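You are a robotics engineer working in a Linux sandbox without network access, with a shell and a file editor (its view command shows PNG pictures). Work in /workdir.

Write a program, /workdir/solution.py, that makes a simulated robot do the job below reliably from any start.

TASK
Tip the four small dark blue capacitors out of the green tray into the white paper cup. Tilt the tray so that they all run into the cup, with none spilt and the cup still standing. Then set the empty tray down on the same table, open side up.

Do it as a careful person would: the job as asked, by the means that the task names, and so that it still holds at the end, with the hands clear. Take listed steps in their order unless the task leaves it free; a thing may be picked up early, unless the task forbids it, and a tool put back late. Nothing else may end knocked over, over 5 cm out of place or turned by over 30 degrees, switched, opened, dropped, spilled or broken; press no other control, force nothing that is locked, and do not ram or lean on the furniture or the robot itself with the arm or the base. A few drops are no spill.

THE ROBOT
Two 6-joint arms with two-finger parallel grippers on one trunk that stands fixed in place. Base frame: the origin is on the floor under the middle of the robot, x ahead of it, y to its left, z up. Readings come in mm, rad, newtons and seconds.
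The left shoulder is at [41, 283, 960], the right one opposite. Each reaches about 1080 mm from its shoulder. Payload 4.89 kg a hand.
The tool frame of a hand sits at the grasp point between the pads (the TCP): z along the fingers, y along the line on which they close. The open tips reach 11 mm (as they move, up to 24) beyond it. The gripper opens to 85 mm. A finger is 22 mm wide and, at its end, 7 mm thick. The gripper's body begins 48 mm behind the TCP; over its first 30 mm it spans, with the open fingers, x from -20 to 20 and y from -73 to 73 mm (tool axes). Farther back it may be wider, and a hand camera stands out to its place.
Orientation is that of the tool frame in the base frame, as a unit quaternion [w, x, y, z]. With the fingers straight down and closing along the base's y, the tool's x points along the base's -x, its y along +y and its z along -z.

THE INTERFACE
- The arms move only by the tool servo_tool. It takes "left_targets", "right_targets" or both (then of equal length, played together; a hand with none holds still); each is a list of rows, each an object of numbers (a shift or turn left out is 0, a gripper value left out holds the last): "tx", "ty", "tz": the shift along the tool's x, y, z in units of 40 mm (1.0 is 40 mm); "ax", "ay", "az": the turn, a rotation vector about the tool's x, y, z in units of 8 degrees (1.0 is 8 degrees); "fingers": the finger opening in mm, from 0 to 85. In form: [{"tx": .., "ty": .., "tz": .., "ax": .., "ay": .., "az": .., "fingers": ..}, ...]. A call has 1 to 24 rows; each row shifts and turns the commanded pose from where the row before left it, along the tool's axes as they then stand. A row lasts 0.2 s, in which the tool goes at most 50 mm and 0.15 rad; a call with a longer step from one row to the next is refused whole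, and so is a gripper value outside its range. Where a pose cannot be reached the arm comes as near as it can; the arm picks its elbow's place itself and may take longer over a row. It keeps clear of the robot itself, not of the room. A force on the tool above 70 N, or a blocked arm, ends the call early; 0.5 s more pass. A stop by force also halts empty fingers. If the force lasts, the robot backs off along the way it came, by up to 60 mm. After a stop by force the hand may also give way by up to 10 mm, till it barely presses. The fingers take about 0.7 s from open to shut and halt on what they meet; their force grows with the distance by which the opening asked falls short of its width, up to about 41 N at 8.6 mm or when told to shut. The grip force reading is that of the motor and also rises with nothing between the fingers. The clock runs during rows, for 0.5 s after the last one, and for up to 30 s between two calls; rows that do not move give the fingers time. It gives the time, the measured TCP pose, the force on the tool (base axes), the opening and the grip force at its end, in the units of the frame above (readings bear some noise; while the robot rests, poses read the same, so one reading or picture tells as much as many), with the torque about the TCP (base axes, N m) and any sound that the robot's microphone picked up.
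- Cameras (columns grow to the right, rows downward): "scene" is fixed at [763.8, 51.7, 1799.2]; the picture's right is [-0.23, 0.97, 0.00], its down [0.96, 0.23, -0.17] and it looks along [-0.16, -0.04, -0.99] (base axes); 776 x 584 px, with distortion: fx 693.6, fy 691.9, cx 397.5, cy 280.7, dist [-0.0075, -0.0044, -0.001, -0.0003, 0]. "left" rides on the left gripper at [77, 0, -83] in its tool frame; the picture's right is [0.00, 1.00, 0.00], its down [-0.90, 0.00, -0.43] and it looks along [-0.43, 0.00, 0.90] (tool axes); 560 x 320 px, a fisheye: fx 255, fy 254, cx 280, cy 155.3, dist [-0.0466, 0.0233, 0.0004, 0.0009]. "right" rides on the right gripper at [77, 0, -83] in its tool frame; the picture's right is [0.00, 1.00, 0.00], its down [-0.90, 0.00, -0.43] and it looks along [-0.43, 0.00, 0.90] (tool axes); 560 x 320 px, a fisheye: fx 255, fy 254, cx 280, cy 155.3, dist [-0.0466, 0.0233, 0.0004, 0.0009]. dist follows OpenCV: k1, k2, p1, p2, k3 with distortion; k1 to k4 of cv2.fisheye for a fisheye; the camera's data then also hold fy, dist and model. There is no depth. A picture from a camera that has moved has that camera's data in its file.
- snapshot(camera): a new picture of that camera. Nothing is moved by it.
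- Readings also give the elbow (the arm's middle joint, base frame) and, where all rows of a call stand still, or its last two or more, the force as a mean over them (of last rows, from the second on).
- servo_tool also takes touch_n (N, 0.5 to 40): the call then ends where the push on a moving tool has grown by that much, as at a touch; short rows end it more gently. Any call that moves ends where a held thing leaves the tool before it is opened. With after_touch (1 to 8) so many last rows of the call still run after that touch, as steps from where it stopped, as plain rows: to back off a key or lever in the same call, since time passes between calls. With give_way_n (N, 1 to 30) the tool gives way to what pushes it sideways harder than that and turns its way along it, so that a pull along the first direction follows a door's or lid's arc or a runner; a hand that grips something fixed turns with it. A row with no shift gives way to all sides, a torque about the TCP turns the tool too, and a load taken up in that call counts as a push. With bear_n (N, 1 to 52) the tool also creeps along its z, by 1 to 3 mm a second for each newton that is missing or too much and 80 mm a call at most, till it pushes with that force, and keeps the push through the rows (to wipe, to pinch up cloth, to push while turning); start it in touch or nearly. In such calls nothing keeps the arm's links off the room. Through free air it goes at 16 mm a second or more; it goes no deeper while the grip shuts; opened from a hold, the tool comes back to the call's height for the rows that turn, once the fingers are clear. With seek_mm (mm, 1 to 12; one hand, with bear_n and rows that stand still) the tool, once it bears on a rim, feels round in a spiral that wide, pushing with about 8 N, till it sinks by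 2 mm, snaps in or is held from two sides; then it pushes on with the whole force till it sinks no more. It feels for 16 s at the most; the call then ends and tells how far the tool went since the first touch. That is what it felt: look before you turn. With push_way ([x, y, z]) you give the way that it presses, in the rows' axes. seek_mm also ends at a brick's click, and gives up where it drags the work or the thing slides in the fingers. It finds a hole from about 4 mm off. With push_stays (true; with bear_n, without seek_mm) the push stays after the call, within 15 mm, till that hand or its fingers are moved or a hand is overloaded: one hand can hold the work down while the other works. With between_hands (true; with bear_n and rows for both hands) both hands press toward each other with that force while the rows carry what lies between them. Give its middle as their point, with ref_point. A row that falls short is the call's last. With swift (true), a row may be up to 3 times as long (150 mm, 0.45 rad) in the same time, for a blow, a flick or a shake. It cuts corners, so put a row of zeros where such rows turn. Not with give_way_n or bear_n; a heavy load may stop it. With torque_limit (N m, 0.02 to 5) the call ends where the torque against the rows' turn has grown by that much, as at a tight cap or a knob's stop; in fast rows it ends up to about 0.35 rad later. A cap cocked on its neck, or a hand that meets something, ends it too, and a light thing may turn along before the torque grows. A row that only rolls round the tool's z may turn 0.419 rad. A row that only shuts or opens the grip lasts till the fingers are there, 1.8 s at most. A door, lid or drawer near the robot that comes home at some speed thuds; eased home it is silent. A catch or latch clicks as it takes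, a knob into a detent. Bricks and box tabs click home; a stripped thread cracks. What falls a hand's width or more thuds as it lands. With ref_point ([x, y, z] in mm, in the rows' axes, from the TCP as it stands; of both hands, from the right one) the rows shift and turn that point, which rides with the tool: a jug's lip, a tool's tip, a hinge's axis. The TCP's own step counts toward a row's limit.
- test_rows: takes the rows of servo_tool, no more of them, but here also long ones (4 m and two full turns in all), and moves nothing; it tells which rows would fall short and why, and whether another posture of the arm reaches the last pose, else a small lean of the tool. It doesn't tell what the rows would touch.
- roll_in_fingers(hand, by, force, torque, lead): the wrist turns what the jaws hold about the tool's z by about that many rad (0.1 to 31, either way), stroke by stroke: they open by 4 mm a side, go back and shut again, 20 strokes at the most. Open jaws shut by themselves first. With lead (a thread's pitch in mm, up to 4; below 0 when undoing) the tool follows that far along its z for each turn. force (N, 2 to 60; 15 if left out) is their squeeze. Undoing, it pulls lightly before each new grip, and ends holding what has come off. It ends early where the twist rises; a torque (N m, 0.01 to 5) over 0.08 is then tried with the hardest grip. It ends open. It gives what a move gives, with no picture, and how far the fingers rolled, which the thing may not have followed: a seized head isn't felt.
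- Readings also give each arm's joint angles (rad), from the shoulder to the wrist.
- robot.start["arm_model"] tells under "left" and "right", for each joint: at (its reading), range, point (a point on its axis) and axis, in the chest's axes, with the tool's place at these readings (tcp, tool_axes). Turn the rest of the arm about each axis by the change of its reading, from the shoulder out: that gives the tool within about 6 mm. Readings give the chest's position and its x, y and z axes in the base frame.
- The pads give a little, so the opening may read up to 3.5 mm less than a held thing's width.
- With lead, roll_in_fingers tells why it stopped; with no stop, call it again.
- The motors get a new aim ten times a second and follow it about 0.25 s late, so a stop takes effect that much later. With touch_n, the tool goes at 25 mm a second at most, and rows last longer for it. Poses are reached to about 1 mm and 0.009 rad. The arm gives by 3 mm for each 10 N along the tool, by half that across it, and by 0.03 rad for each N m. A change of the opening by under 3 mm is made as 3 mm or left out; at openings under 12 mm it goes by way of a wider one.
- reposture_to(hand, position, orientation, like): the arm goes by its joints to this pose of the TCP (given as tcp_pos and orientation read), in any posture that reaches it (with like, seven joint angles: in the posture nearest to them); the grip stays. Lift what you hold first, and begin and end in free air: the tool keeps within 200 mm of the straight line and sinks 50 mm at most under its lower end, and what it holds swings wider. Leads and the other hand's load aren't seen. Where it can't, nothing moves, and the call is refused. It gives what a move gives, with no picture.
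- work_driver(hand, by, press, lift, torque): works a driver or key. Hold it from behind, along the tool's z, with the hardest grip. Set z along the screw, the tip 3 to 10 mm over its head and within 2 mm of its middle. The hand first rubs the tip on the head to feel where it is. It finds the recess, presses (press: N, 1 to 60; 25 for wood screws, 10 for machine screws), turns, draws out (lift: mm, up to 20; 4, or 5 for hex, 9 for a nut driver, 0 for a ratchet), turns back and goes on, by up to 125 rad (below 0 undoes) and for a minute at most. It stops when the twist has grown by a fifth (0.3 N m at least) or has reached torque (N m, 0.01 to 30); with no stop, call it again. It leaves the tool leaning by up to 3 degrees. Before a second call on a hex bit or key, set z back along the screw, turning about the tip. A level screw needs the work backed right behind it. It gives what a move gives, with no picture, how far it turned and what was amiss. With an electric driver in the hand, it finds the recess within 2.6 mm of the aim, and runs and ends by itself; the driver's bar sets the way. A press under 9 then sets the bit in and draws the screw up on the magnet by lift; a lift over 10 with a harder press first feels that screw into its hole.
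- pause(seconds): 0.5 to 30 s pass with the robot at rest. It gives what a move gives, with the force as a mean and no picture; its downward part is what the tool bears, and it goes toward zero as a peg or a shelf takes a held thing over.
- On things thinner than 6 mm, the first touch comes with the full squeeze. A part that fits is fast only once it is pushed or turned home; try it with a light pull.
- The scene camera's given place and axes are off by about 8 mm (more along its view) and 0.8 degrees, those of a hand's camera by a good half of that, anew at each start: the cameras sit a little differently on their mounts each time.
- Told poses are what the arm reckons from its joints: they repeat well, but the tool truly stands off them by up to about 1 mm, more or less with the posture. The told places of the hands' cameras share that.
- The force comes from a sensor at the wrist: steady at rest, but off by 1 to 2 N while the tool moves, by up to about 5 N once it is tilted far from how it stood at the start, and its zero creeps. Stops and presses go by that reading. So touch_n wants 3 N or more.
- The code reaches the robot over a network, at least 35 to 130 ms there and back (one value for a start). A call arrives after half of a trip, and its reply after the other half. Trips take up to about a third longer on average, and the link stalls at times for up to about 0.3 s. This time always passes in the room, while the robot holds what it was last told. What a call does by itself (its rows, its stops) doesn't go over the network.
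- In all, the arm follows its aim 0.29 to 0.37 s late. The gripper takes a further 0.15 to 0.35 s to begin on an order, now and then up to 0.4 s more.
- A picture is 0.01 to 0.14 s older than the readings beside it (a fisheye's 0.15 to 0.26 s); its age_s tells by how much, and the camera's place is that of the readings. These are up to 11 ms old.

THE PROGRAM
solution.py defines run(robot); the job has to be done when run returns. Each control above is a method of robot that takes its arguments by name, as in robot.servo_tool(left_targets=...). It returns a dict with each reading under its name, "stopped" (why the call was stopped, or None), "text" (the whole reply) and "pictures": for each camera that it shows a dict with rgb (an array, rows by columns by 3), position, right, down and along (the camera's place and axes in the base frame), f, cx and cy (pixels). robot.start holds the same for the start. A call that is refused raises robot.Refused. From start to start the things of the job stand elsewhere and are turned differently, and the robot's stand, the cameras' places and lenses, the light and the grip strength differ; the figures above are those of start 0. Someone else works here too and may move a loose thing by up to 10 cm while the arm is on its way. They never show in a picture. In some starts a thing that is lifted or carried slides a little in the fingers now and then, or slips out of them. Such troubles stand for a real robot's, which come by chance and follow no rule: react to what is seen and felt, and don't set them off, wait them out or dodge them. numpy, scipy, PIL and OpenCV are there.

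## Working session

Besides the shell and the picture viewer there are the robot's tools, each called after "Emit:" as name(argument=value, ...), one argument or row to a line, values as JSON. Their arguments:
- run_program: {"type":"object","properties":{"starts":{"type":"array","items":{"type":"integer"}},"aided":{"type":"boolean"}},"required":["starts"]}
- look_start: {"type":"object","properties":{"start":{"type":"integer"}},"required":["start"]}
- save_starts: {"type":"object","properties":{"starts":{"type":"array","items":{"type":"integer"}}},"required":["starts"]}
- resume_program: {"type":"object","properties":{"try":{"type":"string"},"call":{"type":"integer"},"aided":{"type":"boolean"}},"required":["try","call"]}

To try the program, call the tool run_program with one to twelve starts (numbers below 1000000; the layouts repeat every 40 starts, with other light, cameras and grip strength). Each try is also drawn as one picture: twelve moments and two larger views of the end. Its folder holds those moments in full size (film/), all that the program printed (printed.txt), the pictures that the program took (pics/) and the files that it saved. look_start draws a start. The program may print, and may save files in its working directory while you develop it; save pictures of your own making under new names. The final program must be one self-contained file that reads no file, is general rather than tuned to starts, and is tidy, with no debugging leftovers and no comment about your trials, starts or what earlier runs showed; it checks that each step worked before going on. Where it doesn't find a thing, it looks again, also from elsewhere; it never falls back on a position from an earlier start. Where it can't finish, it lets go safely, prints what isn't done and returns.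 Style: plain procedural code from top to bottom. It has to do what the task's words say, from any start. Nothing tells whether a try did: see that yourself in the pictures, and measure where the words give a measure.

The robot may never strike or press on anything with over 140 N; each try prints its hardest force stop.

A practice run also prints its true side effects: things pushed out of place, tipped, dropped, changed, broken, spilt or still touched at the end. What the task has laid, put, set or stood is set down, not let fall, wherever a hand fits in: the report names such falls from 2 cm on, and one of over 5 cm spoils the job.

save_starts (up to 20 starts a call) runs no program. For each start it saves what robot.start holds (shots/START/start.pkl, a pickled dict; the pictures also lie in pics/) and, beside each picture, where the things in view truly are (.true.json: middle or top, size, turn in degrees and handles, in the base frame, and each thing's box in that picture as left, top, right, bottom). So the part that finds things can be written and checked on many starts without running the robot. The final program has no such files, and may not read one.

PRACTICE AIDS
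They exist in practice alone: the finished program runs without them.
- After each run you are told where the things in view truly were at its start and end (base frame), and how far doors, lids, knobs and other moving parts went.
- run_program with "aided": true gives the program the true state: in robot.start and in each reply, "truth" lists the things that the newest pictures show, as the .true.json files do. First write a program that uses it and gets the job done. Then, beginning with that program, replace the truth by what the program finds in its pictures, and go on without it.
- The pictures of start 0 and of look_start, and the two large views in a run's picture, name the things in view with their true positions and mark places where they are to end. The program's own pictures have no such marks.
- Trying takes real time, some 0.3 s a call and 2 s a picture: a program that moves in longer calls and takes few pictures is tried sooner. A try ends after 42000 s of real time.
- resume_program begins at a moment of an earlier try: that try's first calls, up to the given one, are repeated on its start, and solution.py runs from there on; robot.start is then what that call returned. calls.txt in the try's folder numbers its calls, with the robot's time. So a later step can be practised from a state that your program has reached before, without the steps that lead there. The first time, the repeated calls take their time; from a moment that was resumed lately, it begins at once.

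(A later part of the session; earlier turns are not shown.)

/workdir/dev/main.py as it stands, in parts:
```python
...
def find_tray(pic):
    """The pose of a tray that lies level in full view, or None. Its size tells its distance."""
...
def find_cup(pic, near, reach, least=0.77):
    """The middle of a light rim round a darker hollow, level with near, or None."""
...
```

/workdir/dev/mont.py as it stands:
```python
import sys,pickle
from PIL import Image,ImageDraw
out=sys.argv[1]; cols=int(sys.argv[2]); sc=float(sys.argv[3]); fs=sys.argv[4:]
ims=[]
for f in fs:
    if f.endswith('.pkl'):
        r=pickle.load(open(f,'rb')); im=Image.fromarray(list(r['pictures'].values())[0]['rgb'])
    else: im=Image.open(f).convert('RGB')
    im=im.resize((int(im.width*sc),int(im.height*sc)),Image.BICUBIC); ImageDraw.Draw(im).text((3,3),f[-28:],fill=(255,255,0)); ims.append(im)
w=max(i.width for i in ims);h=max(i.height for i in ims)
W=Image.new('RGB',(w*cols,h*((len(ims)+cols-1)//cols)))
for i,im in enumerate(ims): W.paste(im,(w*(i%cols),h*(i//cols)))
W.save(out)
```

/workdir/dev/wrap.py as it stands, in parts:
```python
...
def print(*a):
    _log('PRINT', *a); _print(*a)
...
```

```bash
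cd /workdir && cat dev/main.py | sed -n 460,900p
```

```text
                               stages=stages, goal=goal, pouring=stages is POUR_STAGES)
        trip.lip = trip.corner = np.array([half[0], -side * half[1], TRAY_HEIGHT]) * trip.pouring
        trip.headings, cost = route(job, trip)
        failures = sum(apart(rest @ tool, missed) < 20 for missed in job.missed)
        trip.cost = cost + abs(offset) / 10 + 1.5 * failures + 20 * crowded
        trips.append(trip)
    return cheapest(trips)


def choose_trip(job):
    """Pour if that is still to do. A tray that lies badly for it goes back to its place first."""
    here, home = job.tray[:3, 3], job.home[:3, 3]
    astray = length(here - home) + 100 * abs(askew(job))
    pour_it, put_back = (POUR_STAGES, job.cup), (LEVEL_STAGES, home)
    if job.poured:
        wishes = [put_back, (LEVEL_STAGES, here)]
    elif astray > 60 and not job.placed:
        wishes = [put_back, pour_it]
    else:
        wishes = [pour_it, put_back] if astray > 12 or not job.placed else [pour_it]
    return next(filter(None, (plan_trip(job, *wish) for wish in wishes)), None)


def plan_pick(job, patch):
    """The hand and tool poses that take a spilt capacitor and lay it in the tray, or None."""
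    spot = np.array([*patch.mean(0)[:2], job.table])
    if sum(length(missed[:3, 3] - spot) < 45 for missed in job.missed) >= 3:
        return None
    axis = np.linalg.svd(patch - patch.mean(0), full_matrices=False)[2][0]
    slots = place(job.tray, grid(Z * FLOOR, 20, 20).reshape(-1, 3))
    slot = max(slots, key=lambda slot: length(job.load - slot).min(initial=100))
    others = np.vstack([place(job.tray, grid(Z * 10, 1, 0.1).reshape(-1, 3) * [*TRAY_HALF, 1]),
                        *(other for other in job.strays if other is not patch)])
    fingers = np.array([[0, y, z] for y in (-25, 25) for z in (-40, -10, 20)])
    picks = []
    for hand, lean, heading in product(HANDS, np.radians([25, 50]), np.radians(range(0, 360, 15))):
        tool = frame(turn(Z * heading), spot) @ leaning_tool(lean, np.zeros(3))
        take = raised(tool @ frame(position=[TIP_HALF_WIDTH, 0, -TIP_LENGTH]), TIP_CLEARANCE)
        lay, points = frame(position=slot - spot) @ take, place(take, fingers)
        gap = min(cup_gap(points, job.cup).min(), length(points[:, None] - others).min())
        cost = arm_strain(job, hand, np.stack([take, raised(take, HOVER), lay]))[0].sum()
        cost += 3 * dot(take[:3, 1], axis) ** 2 + max(20 - gap, 0) / 3 + lean
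        cost += 3 * sum(apart(take, missed) < 40 for missed in job.missed)
        picks.append(SimpleNamespace(hand=hand, take=take, lay=lay, spot=spot, cost=cost))
    return cheapest(picks)


# ---------------------------------------------------------------- moving and looking

def tool_pose(job, hand):
    w, *vector = job.readings[hand + "_orientation"]
    return frame(Rotation.from_quat([*vector, w]).as_matrix(), job.readings[hand + "_tcp_pos"])


def width(job, hand):
    return job.readings[hand + "_gripper_width"]


def move(job, hand, poses, mm=40, rad=0.13, fingers=None, **touch):
    """Lead the tool through the poses, by at most mm and rad a row. Return True if stopped."""
    pose, rows = tool_pose(job, hand), []
    for goal in poses:
        shift, spin = goal[:3, 3] - pose[:3, 3], spin_between(pose, goal)
        count = int(max(length(shift) / mm, length(spin) / rad)) + 1
        for row in range(count):
            axes = pose[:3, :3] @ turn(spin * row / count)
            steps = np.r_[shift @ axes / 40, np.degrees(spin) / 8] / count
            rows.append(dict(zip(("tx", "ty", "tz", "ax", "ay", "az"), steps.tolist())))
        pose = goal
    rows += [{"tx": 0.0}] * (1 if fingers is None else 3)
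    if fingers is not None:
        rows[0]["fingers"] = fingers
    for first in range(0, len(rows), 24):
        job.readings = job.robot.servo_tool(**{hand + "_targets": rows[first:first + 24]}, **touch)
        if job.readings["stopped"]:
            return True
    return False


def move_freely(job, hand, poses, **how):
    if move(job, hand, poses, **how) or apart(tool_pose(job, hand), poses[-1]) > 8:
        raise Trouble(f"the {hand} hand did not get where it was sent")


def feel_down(job, hand, aim, high, low):
    """Lower the tool until it touches, slowly from low on. Return its height over the aim."""
    if not (move(job, hand, [raised(aim, high), raised(aim, low)], mm=5, touch_n=5)
            or move(job, hand, [raised(aim, -30)], mm=2, touch_n=4)):
        raise Trouble("the hand felt nothing under it")
    return tool_pose(job, hand)[2, 3] - aim[2, 3]


def shut_at(job, hand, aim, opening):
    """Feel for the ground and shut the fingers just over it. Return their height over the aim."""
    error = feel_down(job, hand, aim, 45, 10) + TIP_CLEARANCE
    if error > (12 if job.table_felt else 28):
        raise Trouble("a finger met something on its way down")
    move_freely(job, hand, [raised(aim, error)], mm=10)
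    move(job, hand, [raised(aim, error)], fingers=opening)
    return error


def let_go(job, hand, opening):
    """Open the fingers and lift the hand clear."""
    move(job, hand, [tool_pose(job, hand)], fingers=opening)
    tool = tool_pose(job, hand)
    rise = max(job.table + PINCH_HEIGHT + HOVER - tool[2, 3], 0)
    move(job, hand, [raised(tool, min(rise, 40)), raised(tool, rise)], mm=20)


def swing_to(job, hand, pose):
    """Take the empty hand through free air to a pose, in the posture that the plans assume."""
    if apart(tool_pose(job, hand), pose) < 5:
        return
    goal = dict(hand=hand, position=pose[:3, 3].tolist(),
                orientation=np.roll(Rotation.from_matrix(pose[:3, :3]).as_quat(), 1).tolist(),
                like=np.insert(posture(job.arms[hand], pose)[0], FIXED_JOINT, 0.0).tolist())
    try:
        job.readings = job.robot.reposture_to(**goal)
    except job.robot.Refused:
        move(job, hand, [frame(tool_pose(job, hand)[:3, :3], pose[:3, 3])])
        job.readings = job.robot.reposture_to(**goal)
    if apart(tool_pose(job, hand), pose) > 15:
        raise Trouble(f"the {hand} hand did not get where it was sent")


def park(job, hand):
    swing_to(job, hand, frame(np.diag([-1.0, 1.0, -1.0]), [400, HANDS[hand] * 480, 1200]))


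def hover(job, hand, pose):
    """Bring this hand high over a pose, with the other one out of the way."""
    park(job, "right" if hand == "left" else "left")
    swing_to(job, hand, raised(pose, HOVER))


def look(job, camera):
    """A new picture, with the camera's place corrected as far as that is known."""
    pic = dict(job.robot.snapshot(camera=camera)["pictures"][camera])
    pic["position"] = pic["position"] + job.camera_shift[camera] @ camera_axes(pic)
    return pic


def views(job):
    """Pictures of the table: from the scene camera, then from the hands in ever new places."""
    for hand in HANDS:
        park(job, hand)
    yield look(job, "scene")
    for hand, side in HANDS.items():
        for x, y in ((720, 120), (520, 120), (520, -120), (720, -120), (680, 380), (480, 380)):
            swing_to(job, hand, leaning_tool(np.radians(25), [x, side * y, 1100]))
            yield look(job, hand)
        park(job, hand)
        yield look(job, "scene")


# ---------------------------------------------------------------- the steps of the job

def survey(job):
    """Find the tray and the cup, with what lies in the tray or is spilt. Return True if found."""
    job.tray = job.cup = scene = None
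    for pic in views(job):
        scene = scene or pic
        if job.tray is None and (tray := find_tray(pic)) is not None:
            job.load = place(tray, joined(contents(pic, tray, TRAY_HALF)))
            job.poured = job.poured and len(job.load) == 0
            job.sighting = tray[:3, 3] if pic is scene else None
            if job.home is None:
                job.home, job.table, job.first_view = tray, tray[2, 3], scene
            job.tray = frame(turn(Z * heading_of(tray)), [*tray[:2, 3], job.table])
        if job.tray is not None:
            job.cup = find_cup(pic, job.tray[:3, 3] + Z * CUP_HEIGHT, 420)
        if job.cup is not None:
            between = (job.cup + job.home[:3, 3]) / 2
            job.strays = strays(scene, job.cup, between, 400, job.first_view)
            return True
    return False


def approach(job, trip):
    """Bring the open fingers over the wall, aiming anew with the hand's camera on the way."""
    planned = trip.rest
    hover(job, trip.hand, planned @ trip.tool)
    for height in (110, 50, 50, 50):
        move_freely(job, trip.hand, [raised(trip.rest @ trip.tool, height)], fingers=OPENING)
        pic, aimed = look(job, trip.hand), trip.rest
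        seen = fit_tray(pic, aimed, trip.half, [50, 50, 20, 0.5, 0.5, 20])
        if seen is None or apart(raised(seen, planned[2, 3] - seen[2, 3]), planned) > 55:
            raise Trouble("the tray is not where it was seen before")
        # A camera is least sure of distance, so the table's height has a say in that.
        rise = (job.table - seen[2, 3]) * (1 if job.table_felt else 0.4)
        position = seen[:3, 3] + camera_axes(pic)[2] * rise / pic["along"][2]
        trip.rest = frame(turn(Z * heading_of(seen)), position)
        if height == 50 and apart(aimed, trip.rest) < 8:
            return
    raise Trouble("the tray does not stay in its place")


def holding(job, trip):
    return 1.2 < width(job, trip.hand) < WALL + 4.5


def pinch(job, trip):
    """Shut the fingers on the wall. The first pinch also tells the table's height."""
    trip.rest = raised(trip.rest, shut_at(job, trip.hand, trip.rest @ trip.tool, 0))
    if not holding(job, trip):
        raise Trouble("the fingers did not shut on the tray's wall")
    if not job.table_felt:
        job.table, job.table_felt = trip.rest[2, 3], True
        job.cup[2] = job.table + CUP_HEIGHT
        felt = trip.rest if length((trip.rest - job.home)[:2, 3]) < 55 else job.home
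        job.home = frame(job.home[:3, :3], [*felt[:2, 3], job.table])


def calibrate(job, trip):
    """Correct the cameras' places by the tray, whose wall is now at a known place in the hand."""
    pic, tool, spot = look(job, trip.hand), tool_pose(job, trip.hand), trip.tool[:3, 3]
    tray = tool @ np.linalg.inv(trip.tool)
    seen = fit_tray(pic, tray, trip.half, [20, 20, 20, 0.3, 0.3, 2], spot)
    if seen is None or apart(seen, tray) > 40:
        raise Trouble("the tray does not show between the fingers")
    error = place(seen, spot[None])[0] - tool[:3, 3]
    shift = -np.array([dot(error, tool[:3, 1]), 0, error[2] / pic["along"][2]])
    job.camera_shift[trip.hand] += shift
    trip.pinch = trip.tool = np.linalg.inv(frame(position=shift @ camera_axes(pic)) @ seen) @ tool
    if job.sighting is not None and length((trip.rest[:3, 3] - job.sighting)[:2]) < 55:
        job.camera_shift["scene"] += camera_axes(job.first_view) @ (trip.rest[:3, 3] - job.sighting)


def watch(job, trip):
    """See how the tray sits in the fingers now. Return the picture and the tray's pose, if seen."""
    for _ in range(2):
        if holding(job, trip):
            pic, tool = look(job, trip.hand), tool_pose(job, trip.hand)
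            tray = fit_tray(pic, tool @ np.linalg.inv(trip.pinch), trip.half, [8, 1, 10, 2, 8, 1],
                            trip.pinch[:3, 3])
            if tray is not None:
                trip.tool = np.linalg.inv(tray) @ tool
                return pic, tray
        job.readings = job.robot.pause(seconds=0.5)
    if not holding(job, trip):
        raise Trouble("the tray has left the fingers")
    return None, None


def load_seen(trip, pic, tray):
    """Spots at which capacitors show in the held tray, from its corner; the hand is left out."""
    return joined(patch - trip.corner for patch in contents(pic, tray, trip.half)
                  if length((patch - trip.tool[:3, 3])[:, :2]).min() > 15 and len(patch) > 80)


def stage_poses(job, trip):
    return np.array([stage_pose(job, trip, *pair) for pair in zip(trip.stages, trip.headings)])


def nearest_stage(job, trip):
    tool = tool_pose(job, trip.hand)
    return int(np.argmin([apart(tool, pose @ trip.tool) for pose in stage_poses(job, trip)]))


def carry_on(job, trip, last, mm=20, rad=0.07):
    """Take the tray on to that stage of its trip. Return the picture and the tray's pose there."""
    trays = stage_poses(job, trip)[min(nearest_stage(job, trip) + 1, last):last + 1]
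    tools = trays @ trip.tool
    if np.isinf(strain(job, trip, trays)[0].sum()):
        raise Trouble("the way ahead is out of the arm's reach")
    stopped = move(job, trip.hand, tools, mm=mm, rad=rad)
    pic, tray = watch(job, trip)
    if stopped or apart(tool_pose(job, trip.hand), tools[-1]) > 8:
        raise Trouble("the tray did not get where it was sent")
    if tray is None:
        raise Trouble("the tray is not seen clearly in the fingers")
    sunk, twisted = trip.tool[2, 3] - PINCH_HEIGHT, length(spin_between(trip.tool, trip.pinch))
    if max(sunk / 8, twisted / 0.2) > (1 if last < OVER_CUP else 2):
        raise Trouble("the tray has slid too far in the fingers")
    return pic, tray


def aim_lip(job, trip, stage, **pace):
    """Carry the tray to a stage by the cup, and aim the gathered capacitors anew from there."""
    sideways = np.cross(Z, trip.way)
    for _ in range(4):
        pic, tray = carry_on(job, trip, stage, **pace)
        expected, cup = job.cup, find_cup(pic, job.cup, 130, least=0.66)
        if cup is None:
            raise Trouble("the cup is not seen beside the tray")
        job.cup = trip.goal = cup
        spread = load_seen(trip, pic, tray) @ sideways
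        if len(spread):
            middle = (spread.min() + spread.max()) / 2
            trip.lip = trip.corner + sideways * np.clip(0.6 * middle, -12, 12)
        if length(cup - expected) < 12:
            return
    raise Trouble("the cup does not stay in its place")


def pour(job, trip):
    """Gather the capacitors in the corner, bring that over the cup and tip them in."""
    carry_on(job, trip, LIFTED, mm=8)
    if (cup := find_cup(look(job, "scene"), job.cup, 130)) is not None:
        job.cup = trip.goal = cup
    headings, cost = route(job, trip)
    if np.isinf(cost):
        raise Trouble("the cup cannot be reached with this grip")
    trip.headings = headings
    carry_on(job, trip, GATHERED, mm=15, rad=0.04)
    aim_lip(job, trip, BEFORE_CUP)
    aim_lip(job, trip, OVER_CUP, mm=15)
    carry_on(job, trip, BRINK, mm=10, rad=0.04)
    pic, tray = carry_on(job, trip, TIPPED, mm=10, rad=0.02)
    job.poured = not any(length(load_seen(trip, pic, tray)[:, :2]) < 60)


def set_down(job, trip):
    """Bring the tray back level and lower it until the table bears it."""
    stage = nearest_stage(job, trip)
    for _ in range(3):
        if trip.pouring and stage > LIFTED:
            way_back = stage_poses(job, trip)[stage - 1::-1]
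            move(job, trip.hand, way_back @ trip.tool, mm=25, rad=0.1)
            watch(job, trip)
            stage = nearest_stage(job, trip)
    over = stage_poses(job, trip)[LIFTED if trip.pouring else stage]
    feel_down(job, trip.hand, raised(over, job.table - over[2, 3]) @ trip.tool, 12, 8)
    _, tray = watch(job, trip)
    if tray is None or abs(tray[2, 3] - job.table) > 6 or tray[2, 2] < np.cos(0.1):
        raise Trouble("the tray did not come to rest on the table")


def make_trip(job, trip):
    """Take the tray, pour or shift it, and put it down again whatever happens on the way."""
    job.missed.append(trip.rest @ trip.tool)
    try:
        approach(job, trip)
        pinch(job, trip)
        calibrate(job, trip)
        job.placed = False
        try:
            if trip.pouring:
                pour(job, trip)
            else:
                carry_on(job, trip, LIFTED, mm=8)
                carry_on(job, trip, len(LEVEL_STAGES) - 1)
            job.missed.pop()
        except Trouble as trouble:
            if not holding(job, trip):
                raise
            print(f"Putting the tray down: {trouble}.")
        set_down(job, trip)
        job.placed = True
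    finally:
        let_go(job, trip.hand, OPENING)


def fetch_stray(job, pick):
    """Take a spilt capacitor off the table and lay it in the tray, to be tipped out again."""
    hand, opening = pick.hand, 44
    job.missed.append(pick.take)
    hover(job, hand, pick.take)
    try:
        move_freely(job, hand, [raised(pick.take, 110)], fingers=75)
        offsets = [(patch.mean(0) - pick.spot) * [1, 1, 0]
                   for patch in strays(look(job, hand), job.cup, pick.spot, 60)]
        if not offsets or length(offset := min(offsets, key=length)) > 35:
            raise Trouble("no capacitor lies where one seemed to")
        take = frame(position=offset) @ pick.take
        move_freely(job, hand, [raised(take, 110)], fingers=opening)
        shut_at(job, hand, take, 7)
        if not 9 < width(job, hand) < 30:
            raise Trouble("the fingers did not shut on the capacitor")
        opening = width(job, hand) + 12
        low_way = raised(np.linspace(take, pick.lay, 12), 45)
        height = 45 if cup_gap(low_way[:, :3, 3], job.cup).min() > 90 else CUP_HEIGHT + 25
        stopped = move(job, hand, [raised(take, height), raised(pick.lay, height)], mm=20)
        if stopped or width(job, hand) < 9:
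            raise Trouble("the capacitor has left the fingers")
        feel_down(job, hand, pick.lay, 35, 8)
        job.missed.pop()
        job.poured, job.spilt = False, True
    finally:
        let_go(job, hand, opening)


def not_done(job):
    """What the job still lacks."""
    checks = [(job.tray is not None, "the tray is not to be seen"),
              (job.tray is None or job.cup is not None, "no standing cup is to be seen"),
              (job.poured, "the tray is not tipped out into the cup"),
              (not job.strays, "something lies spilt on the table"),
              (not job.spilt, "capacitors were spilt, and only those in sight were picked up"),
              (job.placed, "the tray is not properly set down")]
    return [lack for met, lack in checks if not met]


def run(robot):
    """Look at the table and do what it calls for, until it shows the job done."""
    job = SimpleNamespace(robot=robot, readings=robot.start,
                          tray=None, cup=None, home=None, strays=[], missed=[],
                          table_felt=False, poured=False, spilt=False, placed=True,
                          arms={hand: arm_model(robot.start, hand) for hand in HANDS},
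                          camera_shift={camera: np.zeros(3) for camera in ("scene", *HANDS)})
    for attempts_left in range(ATTEMPTS, -1, -1):
        try:
            if not survey(job) or not attempts_left:
                break
            if pick := cheapest(plan_pick(job, patch) for patch in job.strays):
                fetch_stray(job, pick)
            elif job.poured and job.placed:
                break
            elif trip := choose_trip(job):
                make_trip(job, trip)
            else:
                print("No grip on the tray lets the arm go where it has to.")
                break
        except (Trouble, robot.Refused) as trouble:
            print(f"Looking again: {trouble}.")
    lacks = not_done(job)
    print("Not done: " + "; ".join(lacks) + "." if lacks else "Done.")
```

```bash
cd /workdir && ls runs/017_start174 runs/017_start174/film runs/017_start174/pics | head -120; cat runs/017_start174/printed.txt | head -40; sed -n 38,56p runs/017_start174/calls.txt | cut -c1-200
```

```text
runs/017_start174:
calls.txt
film
film.png
log.txt
p003_scene.pkl
p006_left.pkl
p008_left.pkl
p013_left.pkl
p015_left.pkl
p016_scene.pkl
p018_left.pkl
p020_left.pkl
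p022_left.pkl
p024_left.pkl
p026_left.pkl
p029_left.pkl
p032_left.pkl
p035_left.pkl
p039_scene.pkl
p042_right.pkl
p054_scene.pkl
p057_right.pkl
p069_scene.pkl
p072_right.pkl
p074_right.pkl
p079_right.pkl
p081_right.pkl
p082_scene.pkl
p084_right.pkl
p086_right.pkl
p088_right.pkl
p090_right.pkl
p093_right.pkl
p096_right.pkl
p099_right.pkl
p103_scene.pkl
pics
printed.txt
solution.py

runs/017_start174/film:
00_0s.png
01_18s.png
02_38s.png
03_59s.png
04_76s.png
05_99s.png
06_110s.png
07_133s.png
08_149s.png
09_168s.png
10_202s.png
11_215s.png

runs/017_start174/pics:
000_left.json
000_left.png
000_right.json
000_right.png
000_scene.json
000_scene.png
003_scene.json
003_scene.png
007_left.json
007_left.png
009_left.json
009_left.png
015_left.json
015_left.png
017_left.json
017_left.png
018_scene.json
018_scene.png
020_left.json
020_left.png
023_left.json
023_left.png
025_left.json
025_left.png
028_left.json
028_left.png
030_left.json
030_left.png
034_left.json
034_left.png
038_left.json
038_left.png
042_left.json
042_left.png
047_scene.json
047_scene.png
051_right.json
051_right.png
067_scene.json
067_scene.png
070_right.json
070_right.png
087_scene.json
087_scene.png
090_right.json
090_right.png
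093_right.json
093_right.png
099_right.json
099_right.png
101_right.json
101_right.png
102_scene.json
102_scene.png
104_right.json
104_right.png
106_right.json
106_right.png
109_right.json
109_right.png
111_right.json
111_right.png
115_right.json
115_right.png
Not done: capacitors were spilt, and only those in sight were picked up.
38 69.8 s reposture_to
39 70.0 s snapshot
40 73.9 s reposture_to
41 75.7 s servo_tool
42 75.8 s snapshot
43 77.5 s servo_tool
44 82.9 s servo_tool
45 85.7 s servo_tool
46 86.8 s servo_tool
47 89.1 s servo_tool
48 93.5 s servo_tool
49 99.1 s servo_tool
50 101.5 s servo_tool
51 103.5 s servo_tool
52 106.5 s servo_tool
53 109.5 s reposture_to
54 109.6 s snapshot
55 113.4 s reposture_to
56 115.2 s servo_tool
```

```bash
cd /workdir/dev && python3 mont.py m.png 2 1 ../runs/017_start174/film/03_59s.png ../runs/017_start174/film/04_76s.png ../runs/017_start174/film/05_99s.png ../runs/017_start174/film/06_110s.png; python3 -c "
from PIL import Image; print(Image.open('m.png').size)"
```

```text
(1280, 800)
```

View /workdir/dev/m.png

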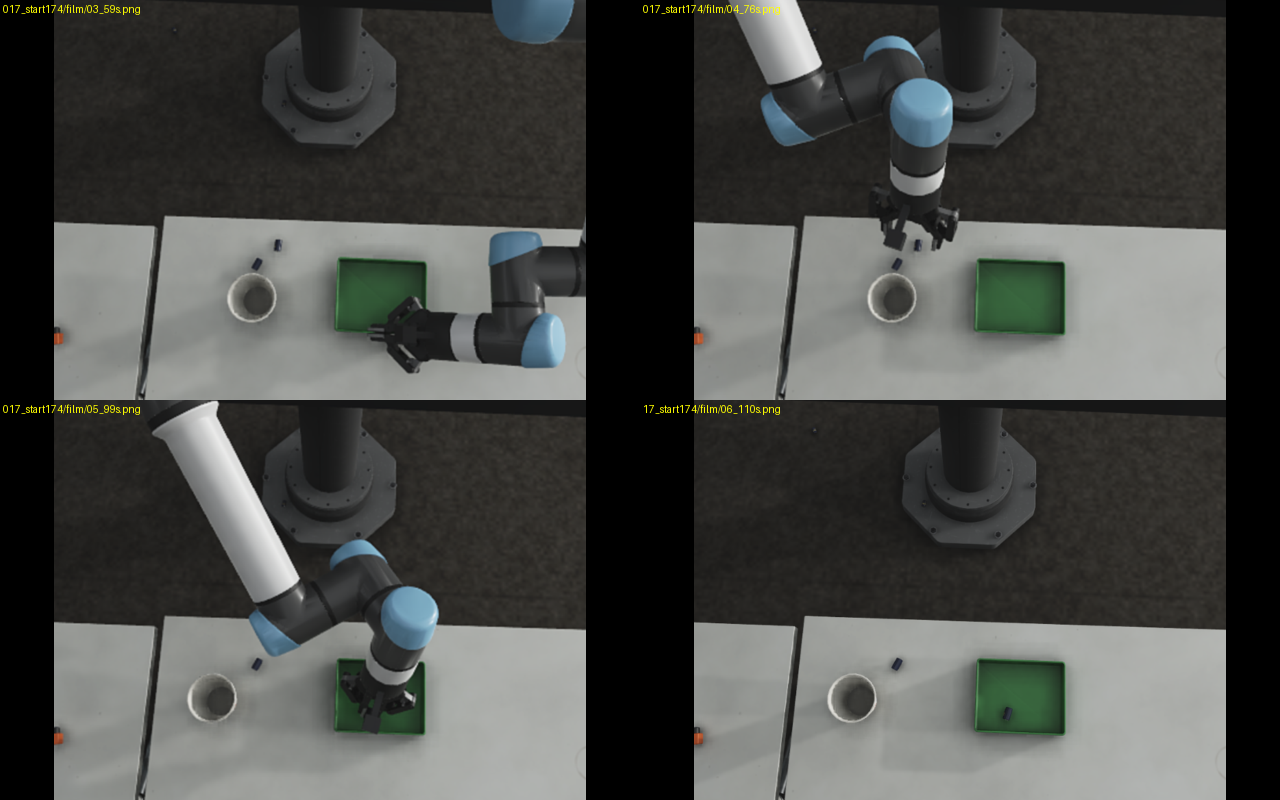

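```bash
cd /workdir && cp dev/main.py solution.py && python3 -c "import ast,sys; ast.parse(open('solution.py').read()); print('ok')" && grep -n "truth\|open(\|pickle\|hack" solution.py; md5sum solution.py dev/main.py; cat dev/cups.py
```

```text
ok
8d44b977c4f99f6460f25a34abdc4b74  solution.py
8d44b977c4f99f6460f25a34abdc4b74  dev/main.py
import sys,glob,pickle,re,json
from main import *
from PIL import Image,ImageDraw
ims=[]
for d in sys.argv[1:]:
    f=sorted(glob.glob(d+'/pics/*_scene.png'))[-1]; j=json.load(open(f[:-4]+'.json'))
    pic={k:(np.array(v) if isinstance(v,list) else v) for k,v in j.items()}; pic['rgb']=np.array(Image.open(f).convert('RGB'))
    t=find_tray(pic); c=find_cup(pic,t[:3,3]+Z*92,420); u,v=pixels_of(pic,c-Z*30).astype(int)
    im=Image.fromarray((255*(pic['rgb']/255.)**0.55).astype(np.uint8)).crop((u-40,v-40,u+40,v+40)).resize((320,320),Image.BICUBIC)
    ImageDraw.Draw(im).text((3,3),d.split('/')[-1],fill=(255,0,0)); ims.append(im)
W=Image.new('RGB',(320*min(4,len(ims)),320*((len(ims)+3)//4)))
for i,im in enumerate(ims): W.paste(im,(320*(i%4),320*(i//4)))
W.save('m.png')
```

Emit:
run_program(
  starts=[175,176,177,178,179,200,201,202,203,204],
)

```text
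start 175: the program ran to its end; ended at 62 s after 37 calls; force stops 0; side effects: none; picture: runs/018_start175/film.png
truly, at the start (base frame, mm): print tray middle [760.0, 220.0, 755.0], turned -90.0 degrees; paper cup middle [779.0, 0.0, 786.0], turned 177.0 degrees; capacitor middle [760.0, 200.0, 755.0], turned -180.0 degrees; capacitor middle [760.0, 240.0, 755.0], turned -180.0 degrees; capacitor middle [780.0, 220.0, 755.0], turned -180.0 degrees; capacitor middle [740.0, 220.0, 755.0], turned -180.0 degrees; third wall-side table top top [995.0, 634.0, 740.0], turned -89.0 degrees
truly, at the end (base frame, mm): print tray middle [764.0, 219.0, 755.0], turned -90.0 degrees; paper cup middle [778.0, -3.0, 786.0], turned 178.0 degrees; capacitor middle [772.0, -12.0, 753.0], turned 154.0 degrees; capacitor middle [763.0, 0.0, 757.0], turned 60.0 degrees; capacitor middle [792.0, -9.0, 753.0], turned 154.0 degrees; capacitor middle [781.0, 9.0, 752.0], turned 150.0 degrees; third wall-side table top top [995.0, 634.0, 740.0], turned -89.0 degrees
Done.

start 176: the program ran to its end; ended at 66 s after 37 calls; force stops 0; side effects: none; picture: runs/018_start176/film.png
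truly, at the start (base frame, mm): print tray middle [710.0, 170.0, 755.0], turned -90.0 degrees; paper cup middle [729.0, -51.0, 786.0], turned 177.0 degrees; capacitor middle [710.0, 150.0, 755.0], turned 180.0 degrees; capacitor middle [710.0, 190.0, 755.0], turned 180.0 degrees; capacitor middle [730.0, 170.0, 755.0], turned 180.0 degrees; capacitor middle [690.0, 170.0, 755.0], turned 180.0 degrees; third wall-side table top top [945.0, 584.0, 740.0], turned -89.0 degrees
truly, at the end (base frame, mm): print tray middle [713.0, 172.0, 755.0], turned -90.0 degrees; paper cup middle [728.0, -55.0, 786.0], turned -178.0 degrees; capacitor middle [740.0, -68.0, 764.0], turned 129.0 degrees; capacitor middle [710.0, -56.0, 757.0], turned 23.0 degrees; capacitor middle [731.0, -44.0, 752.0], turned -24.0 degrees; capacitor middle [727.0, -62.0, 752.0], turned 78.0 degrees; third wall-side table top top [945.0, 584.0, 740.0], turned -89.0 degrees
Done.

start 177: the program ran to its end; ended at 66 s after 37 calls; force stops 0; side effects: none; picture: runs/018_start177/film.png
truly, at the start (base frame, mm): print tray middle [810.0, 70.0, 755.0], turned -90.0 degrees; paper cup middle [829.0, -150.0, 786.0], turned 177.0 degrees; capacitor middle [810.0, 50.0, 755.0], turned -180.0 degrees; capacitor middle [810.0, 90.0, 755.0], turned -180.0 degrees; capacitor middle [830.0, 70.0, 755.0], turned -180.0 degrees; capacitor middle [790.0, 70.0, 755.0], turned -180.0 degrees; third wall-side table top top [1045.0, 484.0, 740.0], turned -89.0 degrees
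truly, at the end (base frame, mm): print tray middle [813.0, 69.0, 755.0], turned -90.0 degrees; paper cup middle [827.0, -154.0, 786.0], turned 177.0 degrees; capacitor middle [810.0, -148.0, 758.0], turned 166.0 degrees; capacitor middle [832.0, -156.0, 757.0], turned 133.0 degrees; capacitor middle [821.0, -164.0, 757.0], turned 87.0 degrees; capacitor middle [827.0, -142.0, 752.0], turned 127.0 degrees; third wall-side table top top [1045.0, 484.0, 740.0], turned -89.0 degrees
Done.

start 178: the program ran to its end; ended at 94 s after 56 calls; force stops 0; side effects: none; picture: runs/018_start178/film.png
truly, at the start (base frame, mm): print tray middle [760.0, 20.0, 755.0], turned -90.0 degrees; paper cup middle [779.0, -200.0, 786.0], turned 177.0 degrees; capacitor middle [760.0, 0.0, 755.0], turned -180.0 degrees; capacitor middle [760.0, 40.0, 755.0], turned -180.0 degrees; capacitor middle [780.0, 20.0, 755.0], turned -180.0 degrees; capacitor middle [740.0, 20.0, 755.0], turned -180.0 degrees; third wall-side table top top [995.0, 434.0, 740.0], turned -89.0 degrees
truly, at the end (base frame, mm): print tray middle [762.0, 19.0, 755.0], turned -88.0 degrees; paper cup middle [776.0, -208.0, 786.0], turned 177.0 degrees; capacitor middle [775.0, -221.0, 752.0], turned 78.0 degrees; capacitor middle [776.0, -193.0, 757.0], turned 154.0 degrees; capacitor middle [781.0, -208.0, 752.0], turned -94.0 degrees; capacitor middle [759.0, -205.0, 757.0], turned 171.0 degrees; third wall-side table top top [995.0, 434.0, 740.0], turned -89.0 degrees
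Looking again: the tray has left the fingers.
Done.

start 179: the program ran to its end; ended at 70 s after 37 calls; force stops 0; side effects: none; picture: runs/018_start179/film.png
truly, at the start (base frame, mm): print tray middle [860.0, 170.0, 755.0], turned -90.0 degrees; paper cup middle [879.0, -50.0, 786.0], turned 177.0 degrees; capacitor middle [860.0, 150.0, 755.0], turned -180.0 degrees; capacitor middle [860.0, 190.0, 755.0], turned -180.0 degrees; capacitor middle [880.0, 170.0, 755.0], turned -180.0 degrees; capacitor middle [840.0, 170.0, 755.0], turned -180.0 degrees; third wall-side table top top [1095.0, 584.0, 740.0], turned -89.0 degrees
truly, at the end (base frame, mm): print tray middle [866.0, 173.0, 755.0], turned -91.0 degrees; paper cup middle [877.0, -51.0, 786.0], turned 179.0 degrees; capacitor middle [861.0, -57.0, 757.0], turned 18.0 degrees; capacitor middle [872.0, -39.0, 752.0], turned -34.0 degrees; capacitor middle [889.0, -48.0, 752.0], turned 103.0 degrees; capacitor middle [884.0, -62.0, 752.0], turned 96.0 degrees; third wall-side table top top [1095.0, 584.0, 740.0], turned -89.0 degrees
Done.

start 200: the program ran to its end; ended at 63 s after 37 calls; force stops 0; side effects: none; picture: runs/018_start200/film.png
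truly, at the start (base frame, mm): print tray middle [810.0, 220.0, 755.0], turned -90.0 degrees; paper cup middle [829.0, -1.0, 786.0], turned 177.0 degrees; capacitor middle [810.0, 200.0, 755.0], turned 180.0 degrees; capacitor middle [810.0, 240.0, 755.0], turned 180.0 degrees; capacitor middle [830.0, 220.0, 755.0], turned 180.0 degrees; capacitor middle [790.0, 220.0, 755.0], turned 180.0 degrees; third wall-side table top top [1045.0, 634.0, 740.0], turned -89.0 degrees
truly, at the end (base frame, mm): print tray middle [811.0, 220.0, 755.0], turned -90.0 degrees; paper cup middle [825.0, -4.0, 786.0], turned 177.0 degrees; capacitor middle [814.0, -16.0, 757.0], turned 79.0 degrees; capacitor middle [810.0, -1.0, 757.0], turned 85.0 degrees; capacitor middle [834.0, -15.0, 753.0], turned 122.0 degrees; capacitor middle [831.0, 6.0, 753.0], turned -52.0 degrees; third wall-side table top top [1045.0, 634.0, 740.0], turned -89.0 degrees
Done.

start 201: the program ran to its end; ended at 64 s after 37 calls; force stops 0; side effects: none; picture: runs/018_start201/film.png
truly, at the start (base frame, mm): print tray middle [810.0, 170.0, 755.0], turned -90.0 degrees; paper cup middle [829.0, -51.0, 786.0], turned 177.0 degrees; capacitor middle [810.0, 150.0, 755.0], turned 180.0 degrees; capacitor middle [810.0, 190.0, 755.0], turned 180.0 degrees; capacitor middle [830.0, 170.0, 755.0], turned 180.0 degrees; capacitor middle [790.0, 170.0, 755.0], turned 180.0 degrees; third wall-side table top top [1045.0, 584.0, 740.0], turned -89.0 degrees
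truly, at the end (base frame, mm): print tray middle [806.0, 170.0, 755.0], turned -90.0 degrees; paper cup middle [823.0, -58.0, 786.0], turned 173.0 degrees; capacitor middle [823.0, -74.0, 752.0], turned 95.0 degrees; capacitor middle [823.0, -48.0, 752.0], turned -34.0 degrees; capacitor middle [835.0, -60.0, 752.0], turned -124.0 degrees; capacitor middle [810.0, -44.0, 760.0], turned -79.0 degrees; third wall-side table top top [1045.0, 584.0, 740.0], turned -89.0 degrees
Done.

start 202: the program ran to its end; ended at 69 s after 37 calls; force stops 0; side effects: none; picture: runs/018_start202/film.png
truly, at the start (base frame, mm): print tray middle [860.0, 120.0, 755.0], turned -90.0 degrees; paper cup middle [879.0, -100.0, 786.0], turned 177.0 degrees; capacitor middle [860.0, 100.0, 755.0], turned -180.0 degrees; capacitor middle [860.0, 140.0, 755.0], turned -180.0 degrees; capacitor middle [880.0, 120.0, 755.0], turned -180.0 degrees; capacitor middle [840.0, 120.0, 755.0], turned -180.0 degrees
truly, at the end (base frame, mm): print tray middle [858.0, 118.0, 755.0], turned -91.0 degrees; paper cup middle [878.0, -106.0, 786.0], turned 176.0 degrees; capacitor middle [863.0, -101.0, 752.0], turned 170.0 degrees; capacitor middle [890.0, -102.0, 752.0], turned -22.0 degrees; capacitor middle [876.0, -120.0, 752.0], turned 93.0 degrees; capacitor middle [878.0, -95.0, 752.0], turned 166.0 degrees; third wall-side table top top [1095.0, 534.0, 740.0], turned -89.0 degrees
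Done.

start 203: the program ran to its end; ended at 64 s after 36 calls; force stops 0; side effects: none; picture: runs/018_start203/film.png
truly, at the start (base frame, mm): print tray middle [710.0, 20.0, 755.0], turned -90.0 degrees; paper cup middle [729.0, -200.0, 786.0], turned 177.0 degrees; capacitor middle [710.0, 0.0, 755.0], turned -180.0 degrees; capacitor middle [710.0, 40.0, 755.0], turned -180.0 degrees; capacitor middle [730.0, 20.0, 755.0], turned -180.0 degrees; capacitor middle [690.0, 20.0, 755.0], turned -180.0 degrees; third wall-side table top top [945.0, 434.0, 740.0], turned -89.0 degrees
truly, at the end (base frame, mm): print tray middle [713.0, 22.0, 755.0], turned -91.0 degrees; paper cup middle [724.0, -201.0, 786.0], turned 178.0 degrees; capacitor middle [717.0, -189.0, 753.0], turned 125.0 degrees; capacitor middle [732.0, -195.0, 752.0], turned 126.0 degrees; capacitor middle [735.0, -208.0, 757.0], turned 52.0 degrees; capacitor middle [712.0, -210.0, 758.0], turned 108.0 degrees; third wall-side table top top [945.0, 434.0, 740.0], turned -89.0 degrees
Done.

start 204: the program ran to its end; ended at 146 s after 85 calls; force stops 0; side effects: none; picture: runs/018_start204/film.png
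truly, at the start (base frame, mm): print tray middle [860.0, 120.0, 755.0], turned -90.0 degrees; paper cup middle [879.0, -101.0, 786.0], turned 177.0 degrees; capacitor middle [860.0, 100.0, 755.0], turned 180.0 degrees; capacitor middle [860.0, 140.0, 755.0], turned 180.0 degrees; capacitor middle [880.0, 120.0, 755.0], turned 180.0 degrees; capacitor middle [840.0, 120.0, 755.0], turned 180.0 degrees; third wall-side table top top [1095.0, 533.0, 740.0], turned -89.0 degrees
truly, at the end (base frame, mm): print tray middle [858.0, 112.0, 755.0], turned -88.0 degrees; paper cup middle [875.0, -103.0, 786.0], turned 178.0 degrees; capacitor middle [863.0, -115.0, 757.0], turned 64.0 degrees; capacitor middle [882.0, -90.0, 752.0], turned -114.0 degrees; capacitor middle [883.0, -115.0, 752.0], turned 114.0 degrees; capacitor middle [871.0, -100.0, 752.0], turned 70.0 degrees; third wall-side table top top [1095.0, 533.0, 740.0], turned -89.0 degrees
Putting the tray down: the way ahead is out of the arm's reach.
Looking again: the tray has left the fingers.
Done.
```

View /workdir/runs/018_start204/film.png

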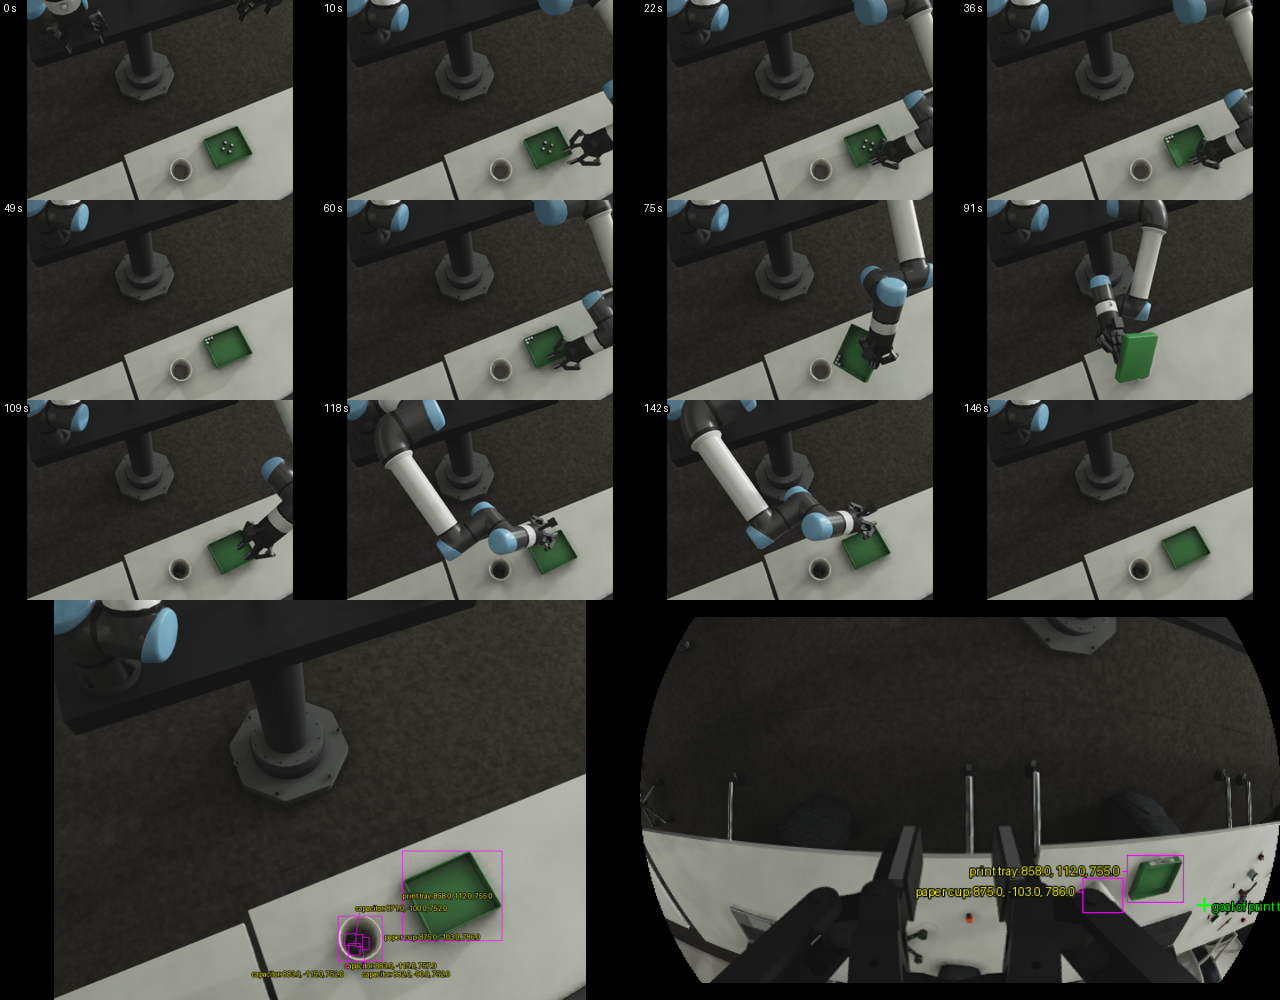

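```bash
cd /workdir && cat runs/018_start204/calls.txt | tr '\n' ';' ; echo; ls runs/018_start204/pics | grep png | tr '\n' ' '; echo; cat runs/018_start178/calls.txt | tr '\n' ';'; ls runs/018_start178/pics | grep png | tr '\n' ' '
```

```text
1 1.6 s reposture_to;2 3.3 s reposture_to;3 3.4 s snapshot;4 7.8 s reposture_to;5 9.6 s servo_tool;6 9.7 s snapshot;7 11.6 s servo_tool;8 11.7 s snapshot;9 14.7 s servo_tool;10 17.4 s servo_tool;11 18.6 s servo_tool;12 20.2 s servo_tool;13 20.3 s snapshot;14 22.0 s servo_tool;15 22.1 s snapshot;16 22.3 s snapshot;17 26.2 s servo_tool;18 26.3 s snapshot;19 30.0 s servo_tool;20 30.1 s snapshot;21 31.4 s servo_tool;22 31.6 s snapshot;23 36.3 s servo_tool;24 36.5 s snapshot;25 37.9 s servo_tool;26 40.0 s servo_tool;27 40.1 s snapshot;28 42.4 s servo_tool;29 45.4 s servo_tool;30 48.7 s reposture_to;31 48.9 s snapshot;32 53.4 s reposture_to;33 55.1 s servo_tool;34 55.3 s snapshot;35 57.1 s servo_tool;36 57.2 s snapshot;37 60.3 s servo_tool;38 62.7 s servo_tool;39 63.9 s servo_tool;40 65.5 s servo_tool;41 65.6 s snapshot;42 67.3 s servo_tool;43 67.4 s snapshot;44 67.6 s snapshot;45 71.5 s servo_tool;46 71.6 s snapshot;47 75.1 s servo_tool;48 75.2 s snapshot;49 81.0 s servo_tool;50 81.9 s servo_tool;51 82.1 s snapshot;52 84.8 s servo_tool;53 85.0 s snapshot;54 90.6 s servo_tool;55 91.6 s servo_tool;56 91.7 s snapshot;57 97.4 s servo_tool;58 101.7 s servo_tool;59 102.8 s pause;60 104.0 s pause;61 106.1 s servo_tool;62 108.5 s servo_tool;63 111.9 s reposture_to;64 112.0 s snapshot;65 116.7 s reposture_to;66 118.5 s servo_tool;67 118.6 s snapshot;68 120.4 s servo_tool;69 120.6 s snapshot;70 123.6 s servo_tool;71 126.1 s servo_tool;72 127.3 s servo_tool;73 128.9 s servo_tool;74 129.0 s snapshot;75 130.9 s servo_tool;76 131.0 s snapshot;77 132.8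 s servo_tool;78 132.9 s snapshot;79 135.0 s servo_tool;80 136.9 s servo_tool;81 137.1 s snapshot;82 139.1 s servo_tool;83 142.3 s servo_tool;84 146.1 s reposture_to;85 146.2 s snapshot;
000_left.png 000_right.png 000_scene.png 003_scene.png 007_left.png 009_left.png 016_left.png 018_left.png 019_scene.png 021_left.png 024_left.png 026_left.png 029_left.png 032_left.png 038_scene.png 042_left.png 044_left.png 051_left.png 053_left.png 054_scene.png 056_left.png 059_left.png 063_left.png 065_left.png 069_left.png 080_scene.png 084_right.png 086_right.png 092_right.png 094_right.png 097_right.png 100_right.png 105_scene.png 
1 1.8 s reposture_to;2 3.2 s reposture_to;3 3.2 s snapshot;4 7.8 s reposture_to;5 10.1 s servo_tool;6 10.2 s snapshot;7 11.9 s servo_tool;8 11.9 s snapshot;9 14.9 s servo_tool;10 17.2 s servo_tool;11 18.2 s servo_tool;12 19.7 s servo_tool;13 19.8 s snapshot;14 21.3 s servo_tool;15 21.4 s snapshot;16 21.4 s snapshot;17 25.5 s servo_tool;18 25.5 s snapshot;19 28.9 s servo_tool;20 28.9 s snapshot;21 33.7 s servo_tool;22 33.8 s snapshot;23 36.5 s servo_tool;24 36.5 s snapshot;25 42.0 s servo_tool;26 42.9 s servo_tool;27 43.0 s snapshot;28 48.5 s servo_tool;29 52.1 s servo_tool;30 53.2 s pause;31 54.2 s pause;32 56.3 s servo_tool;33 58.6 s servo_tool;34 61.7 s reposture_to;35 61.7 s snapshot;36 66.5 s reposture_to;37 68.2 s servo_tool;38 68.2 s snapshot;39 69.9 s servo_tool;40 70.0 s snapshot;41 72.9 s servo_tool;42 75.3 s servo_tool;43 76.4 s servo_tool;44 77.9 s servo_tool;45 77.9 s snapshot;46 79.7 s servo_tool;47 79.7 s snapshot;48 81.6 s servo_tool;49 81.7 s snapshot;50 83.6 s servo_tool;51 85.4 s servo_tool;52 85.4 s snapshot;53 87.6 s servo_tool;54 90.4 s servo_tool;55 94.0 s reposture_to;56 94.0 s snapshot;000_left.png 000_right.png 000_scene.png 003_scene.png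 007_right.png 009_right.png 015_right.png 017_right.png 018_scene.png 020_right.png 023_right.png 025_right.png 028_right.png 032_right.png 043_scene.png 047_right.png 049_right.png 055_right.png 057_right.png 060_right.png 063_right.png 069_scene.png 
```

```bash
cd /workdir/dev && cat > t204.py <<'E'
import json, sys
from main import *
from PIL import Image
def load(f):
    j=json.load(open(f[:-4]+'.json'))
    pic={k:(np.array(v) if isinstance(v,list) else v) for k,v in j.items()}; pic['rgb']=np.array(Image.open(f).convert('RGB')); return pic
d='../runs/018_start204/pics/'
for n in ['003_scene','019_scene','024_left','026_left','054_scene','059_left','063_left']:
    p=load(d+n+'.png')
    print(n, find_cup(p,np.array([879,-101,832.]),130,least=0.66), p['position'].round())
print(find_tray(load(d+'003_scene.png'))[:3,3])
E
python3 t204.py; R=../runs/018_start204/pics; python3 mont.py m.png 3 1 $R/018_left.png $R/021_left.png $R/024_left.png $R/026_left.png $R/059_left.png $R/063_left.png
```

```text
003_scene [882.37103584 -79.42132519 832.        ] [ 964. -184. 1769.]
019_scene [882.54828363 -78.91334769 832.        ] [ 964. -184. 1769.]
024_left [ 881.14659471 -100.0378194   832.        ] [ 917.    7. 1050.]
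026_left [881.74750215 -99.87061399 832.        ] [ 932.   13. 1053.]
054_scene [882.6952008  -78.96863203 832.        ] [ 964. -184. 1769.]
059_left [881.03148644 -99.53529381 832.        ] [ 918.   13. 1049.]
063_left [ 877.02571503 -103.52952009  832.        ] [ 823. -157. 1013.]
[866.773038   141.94772336 747.85989182]
```

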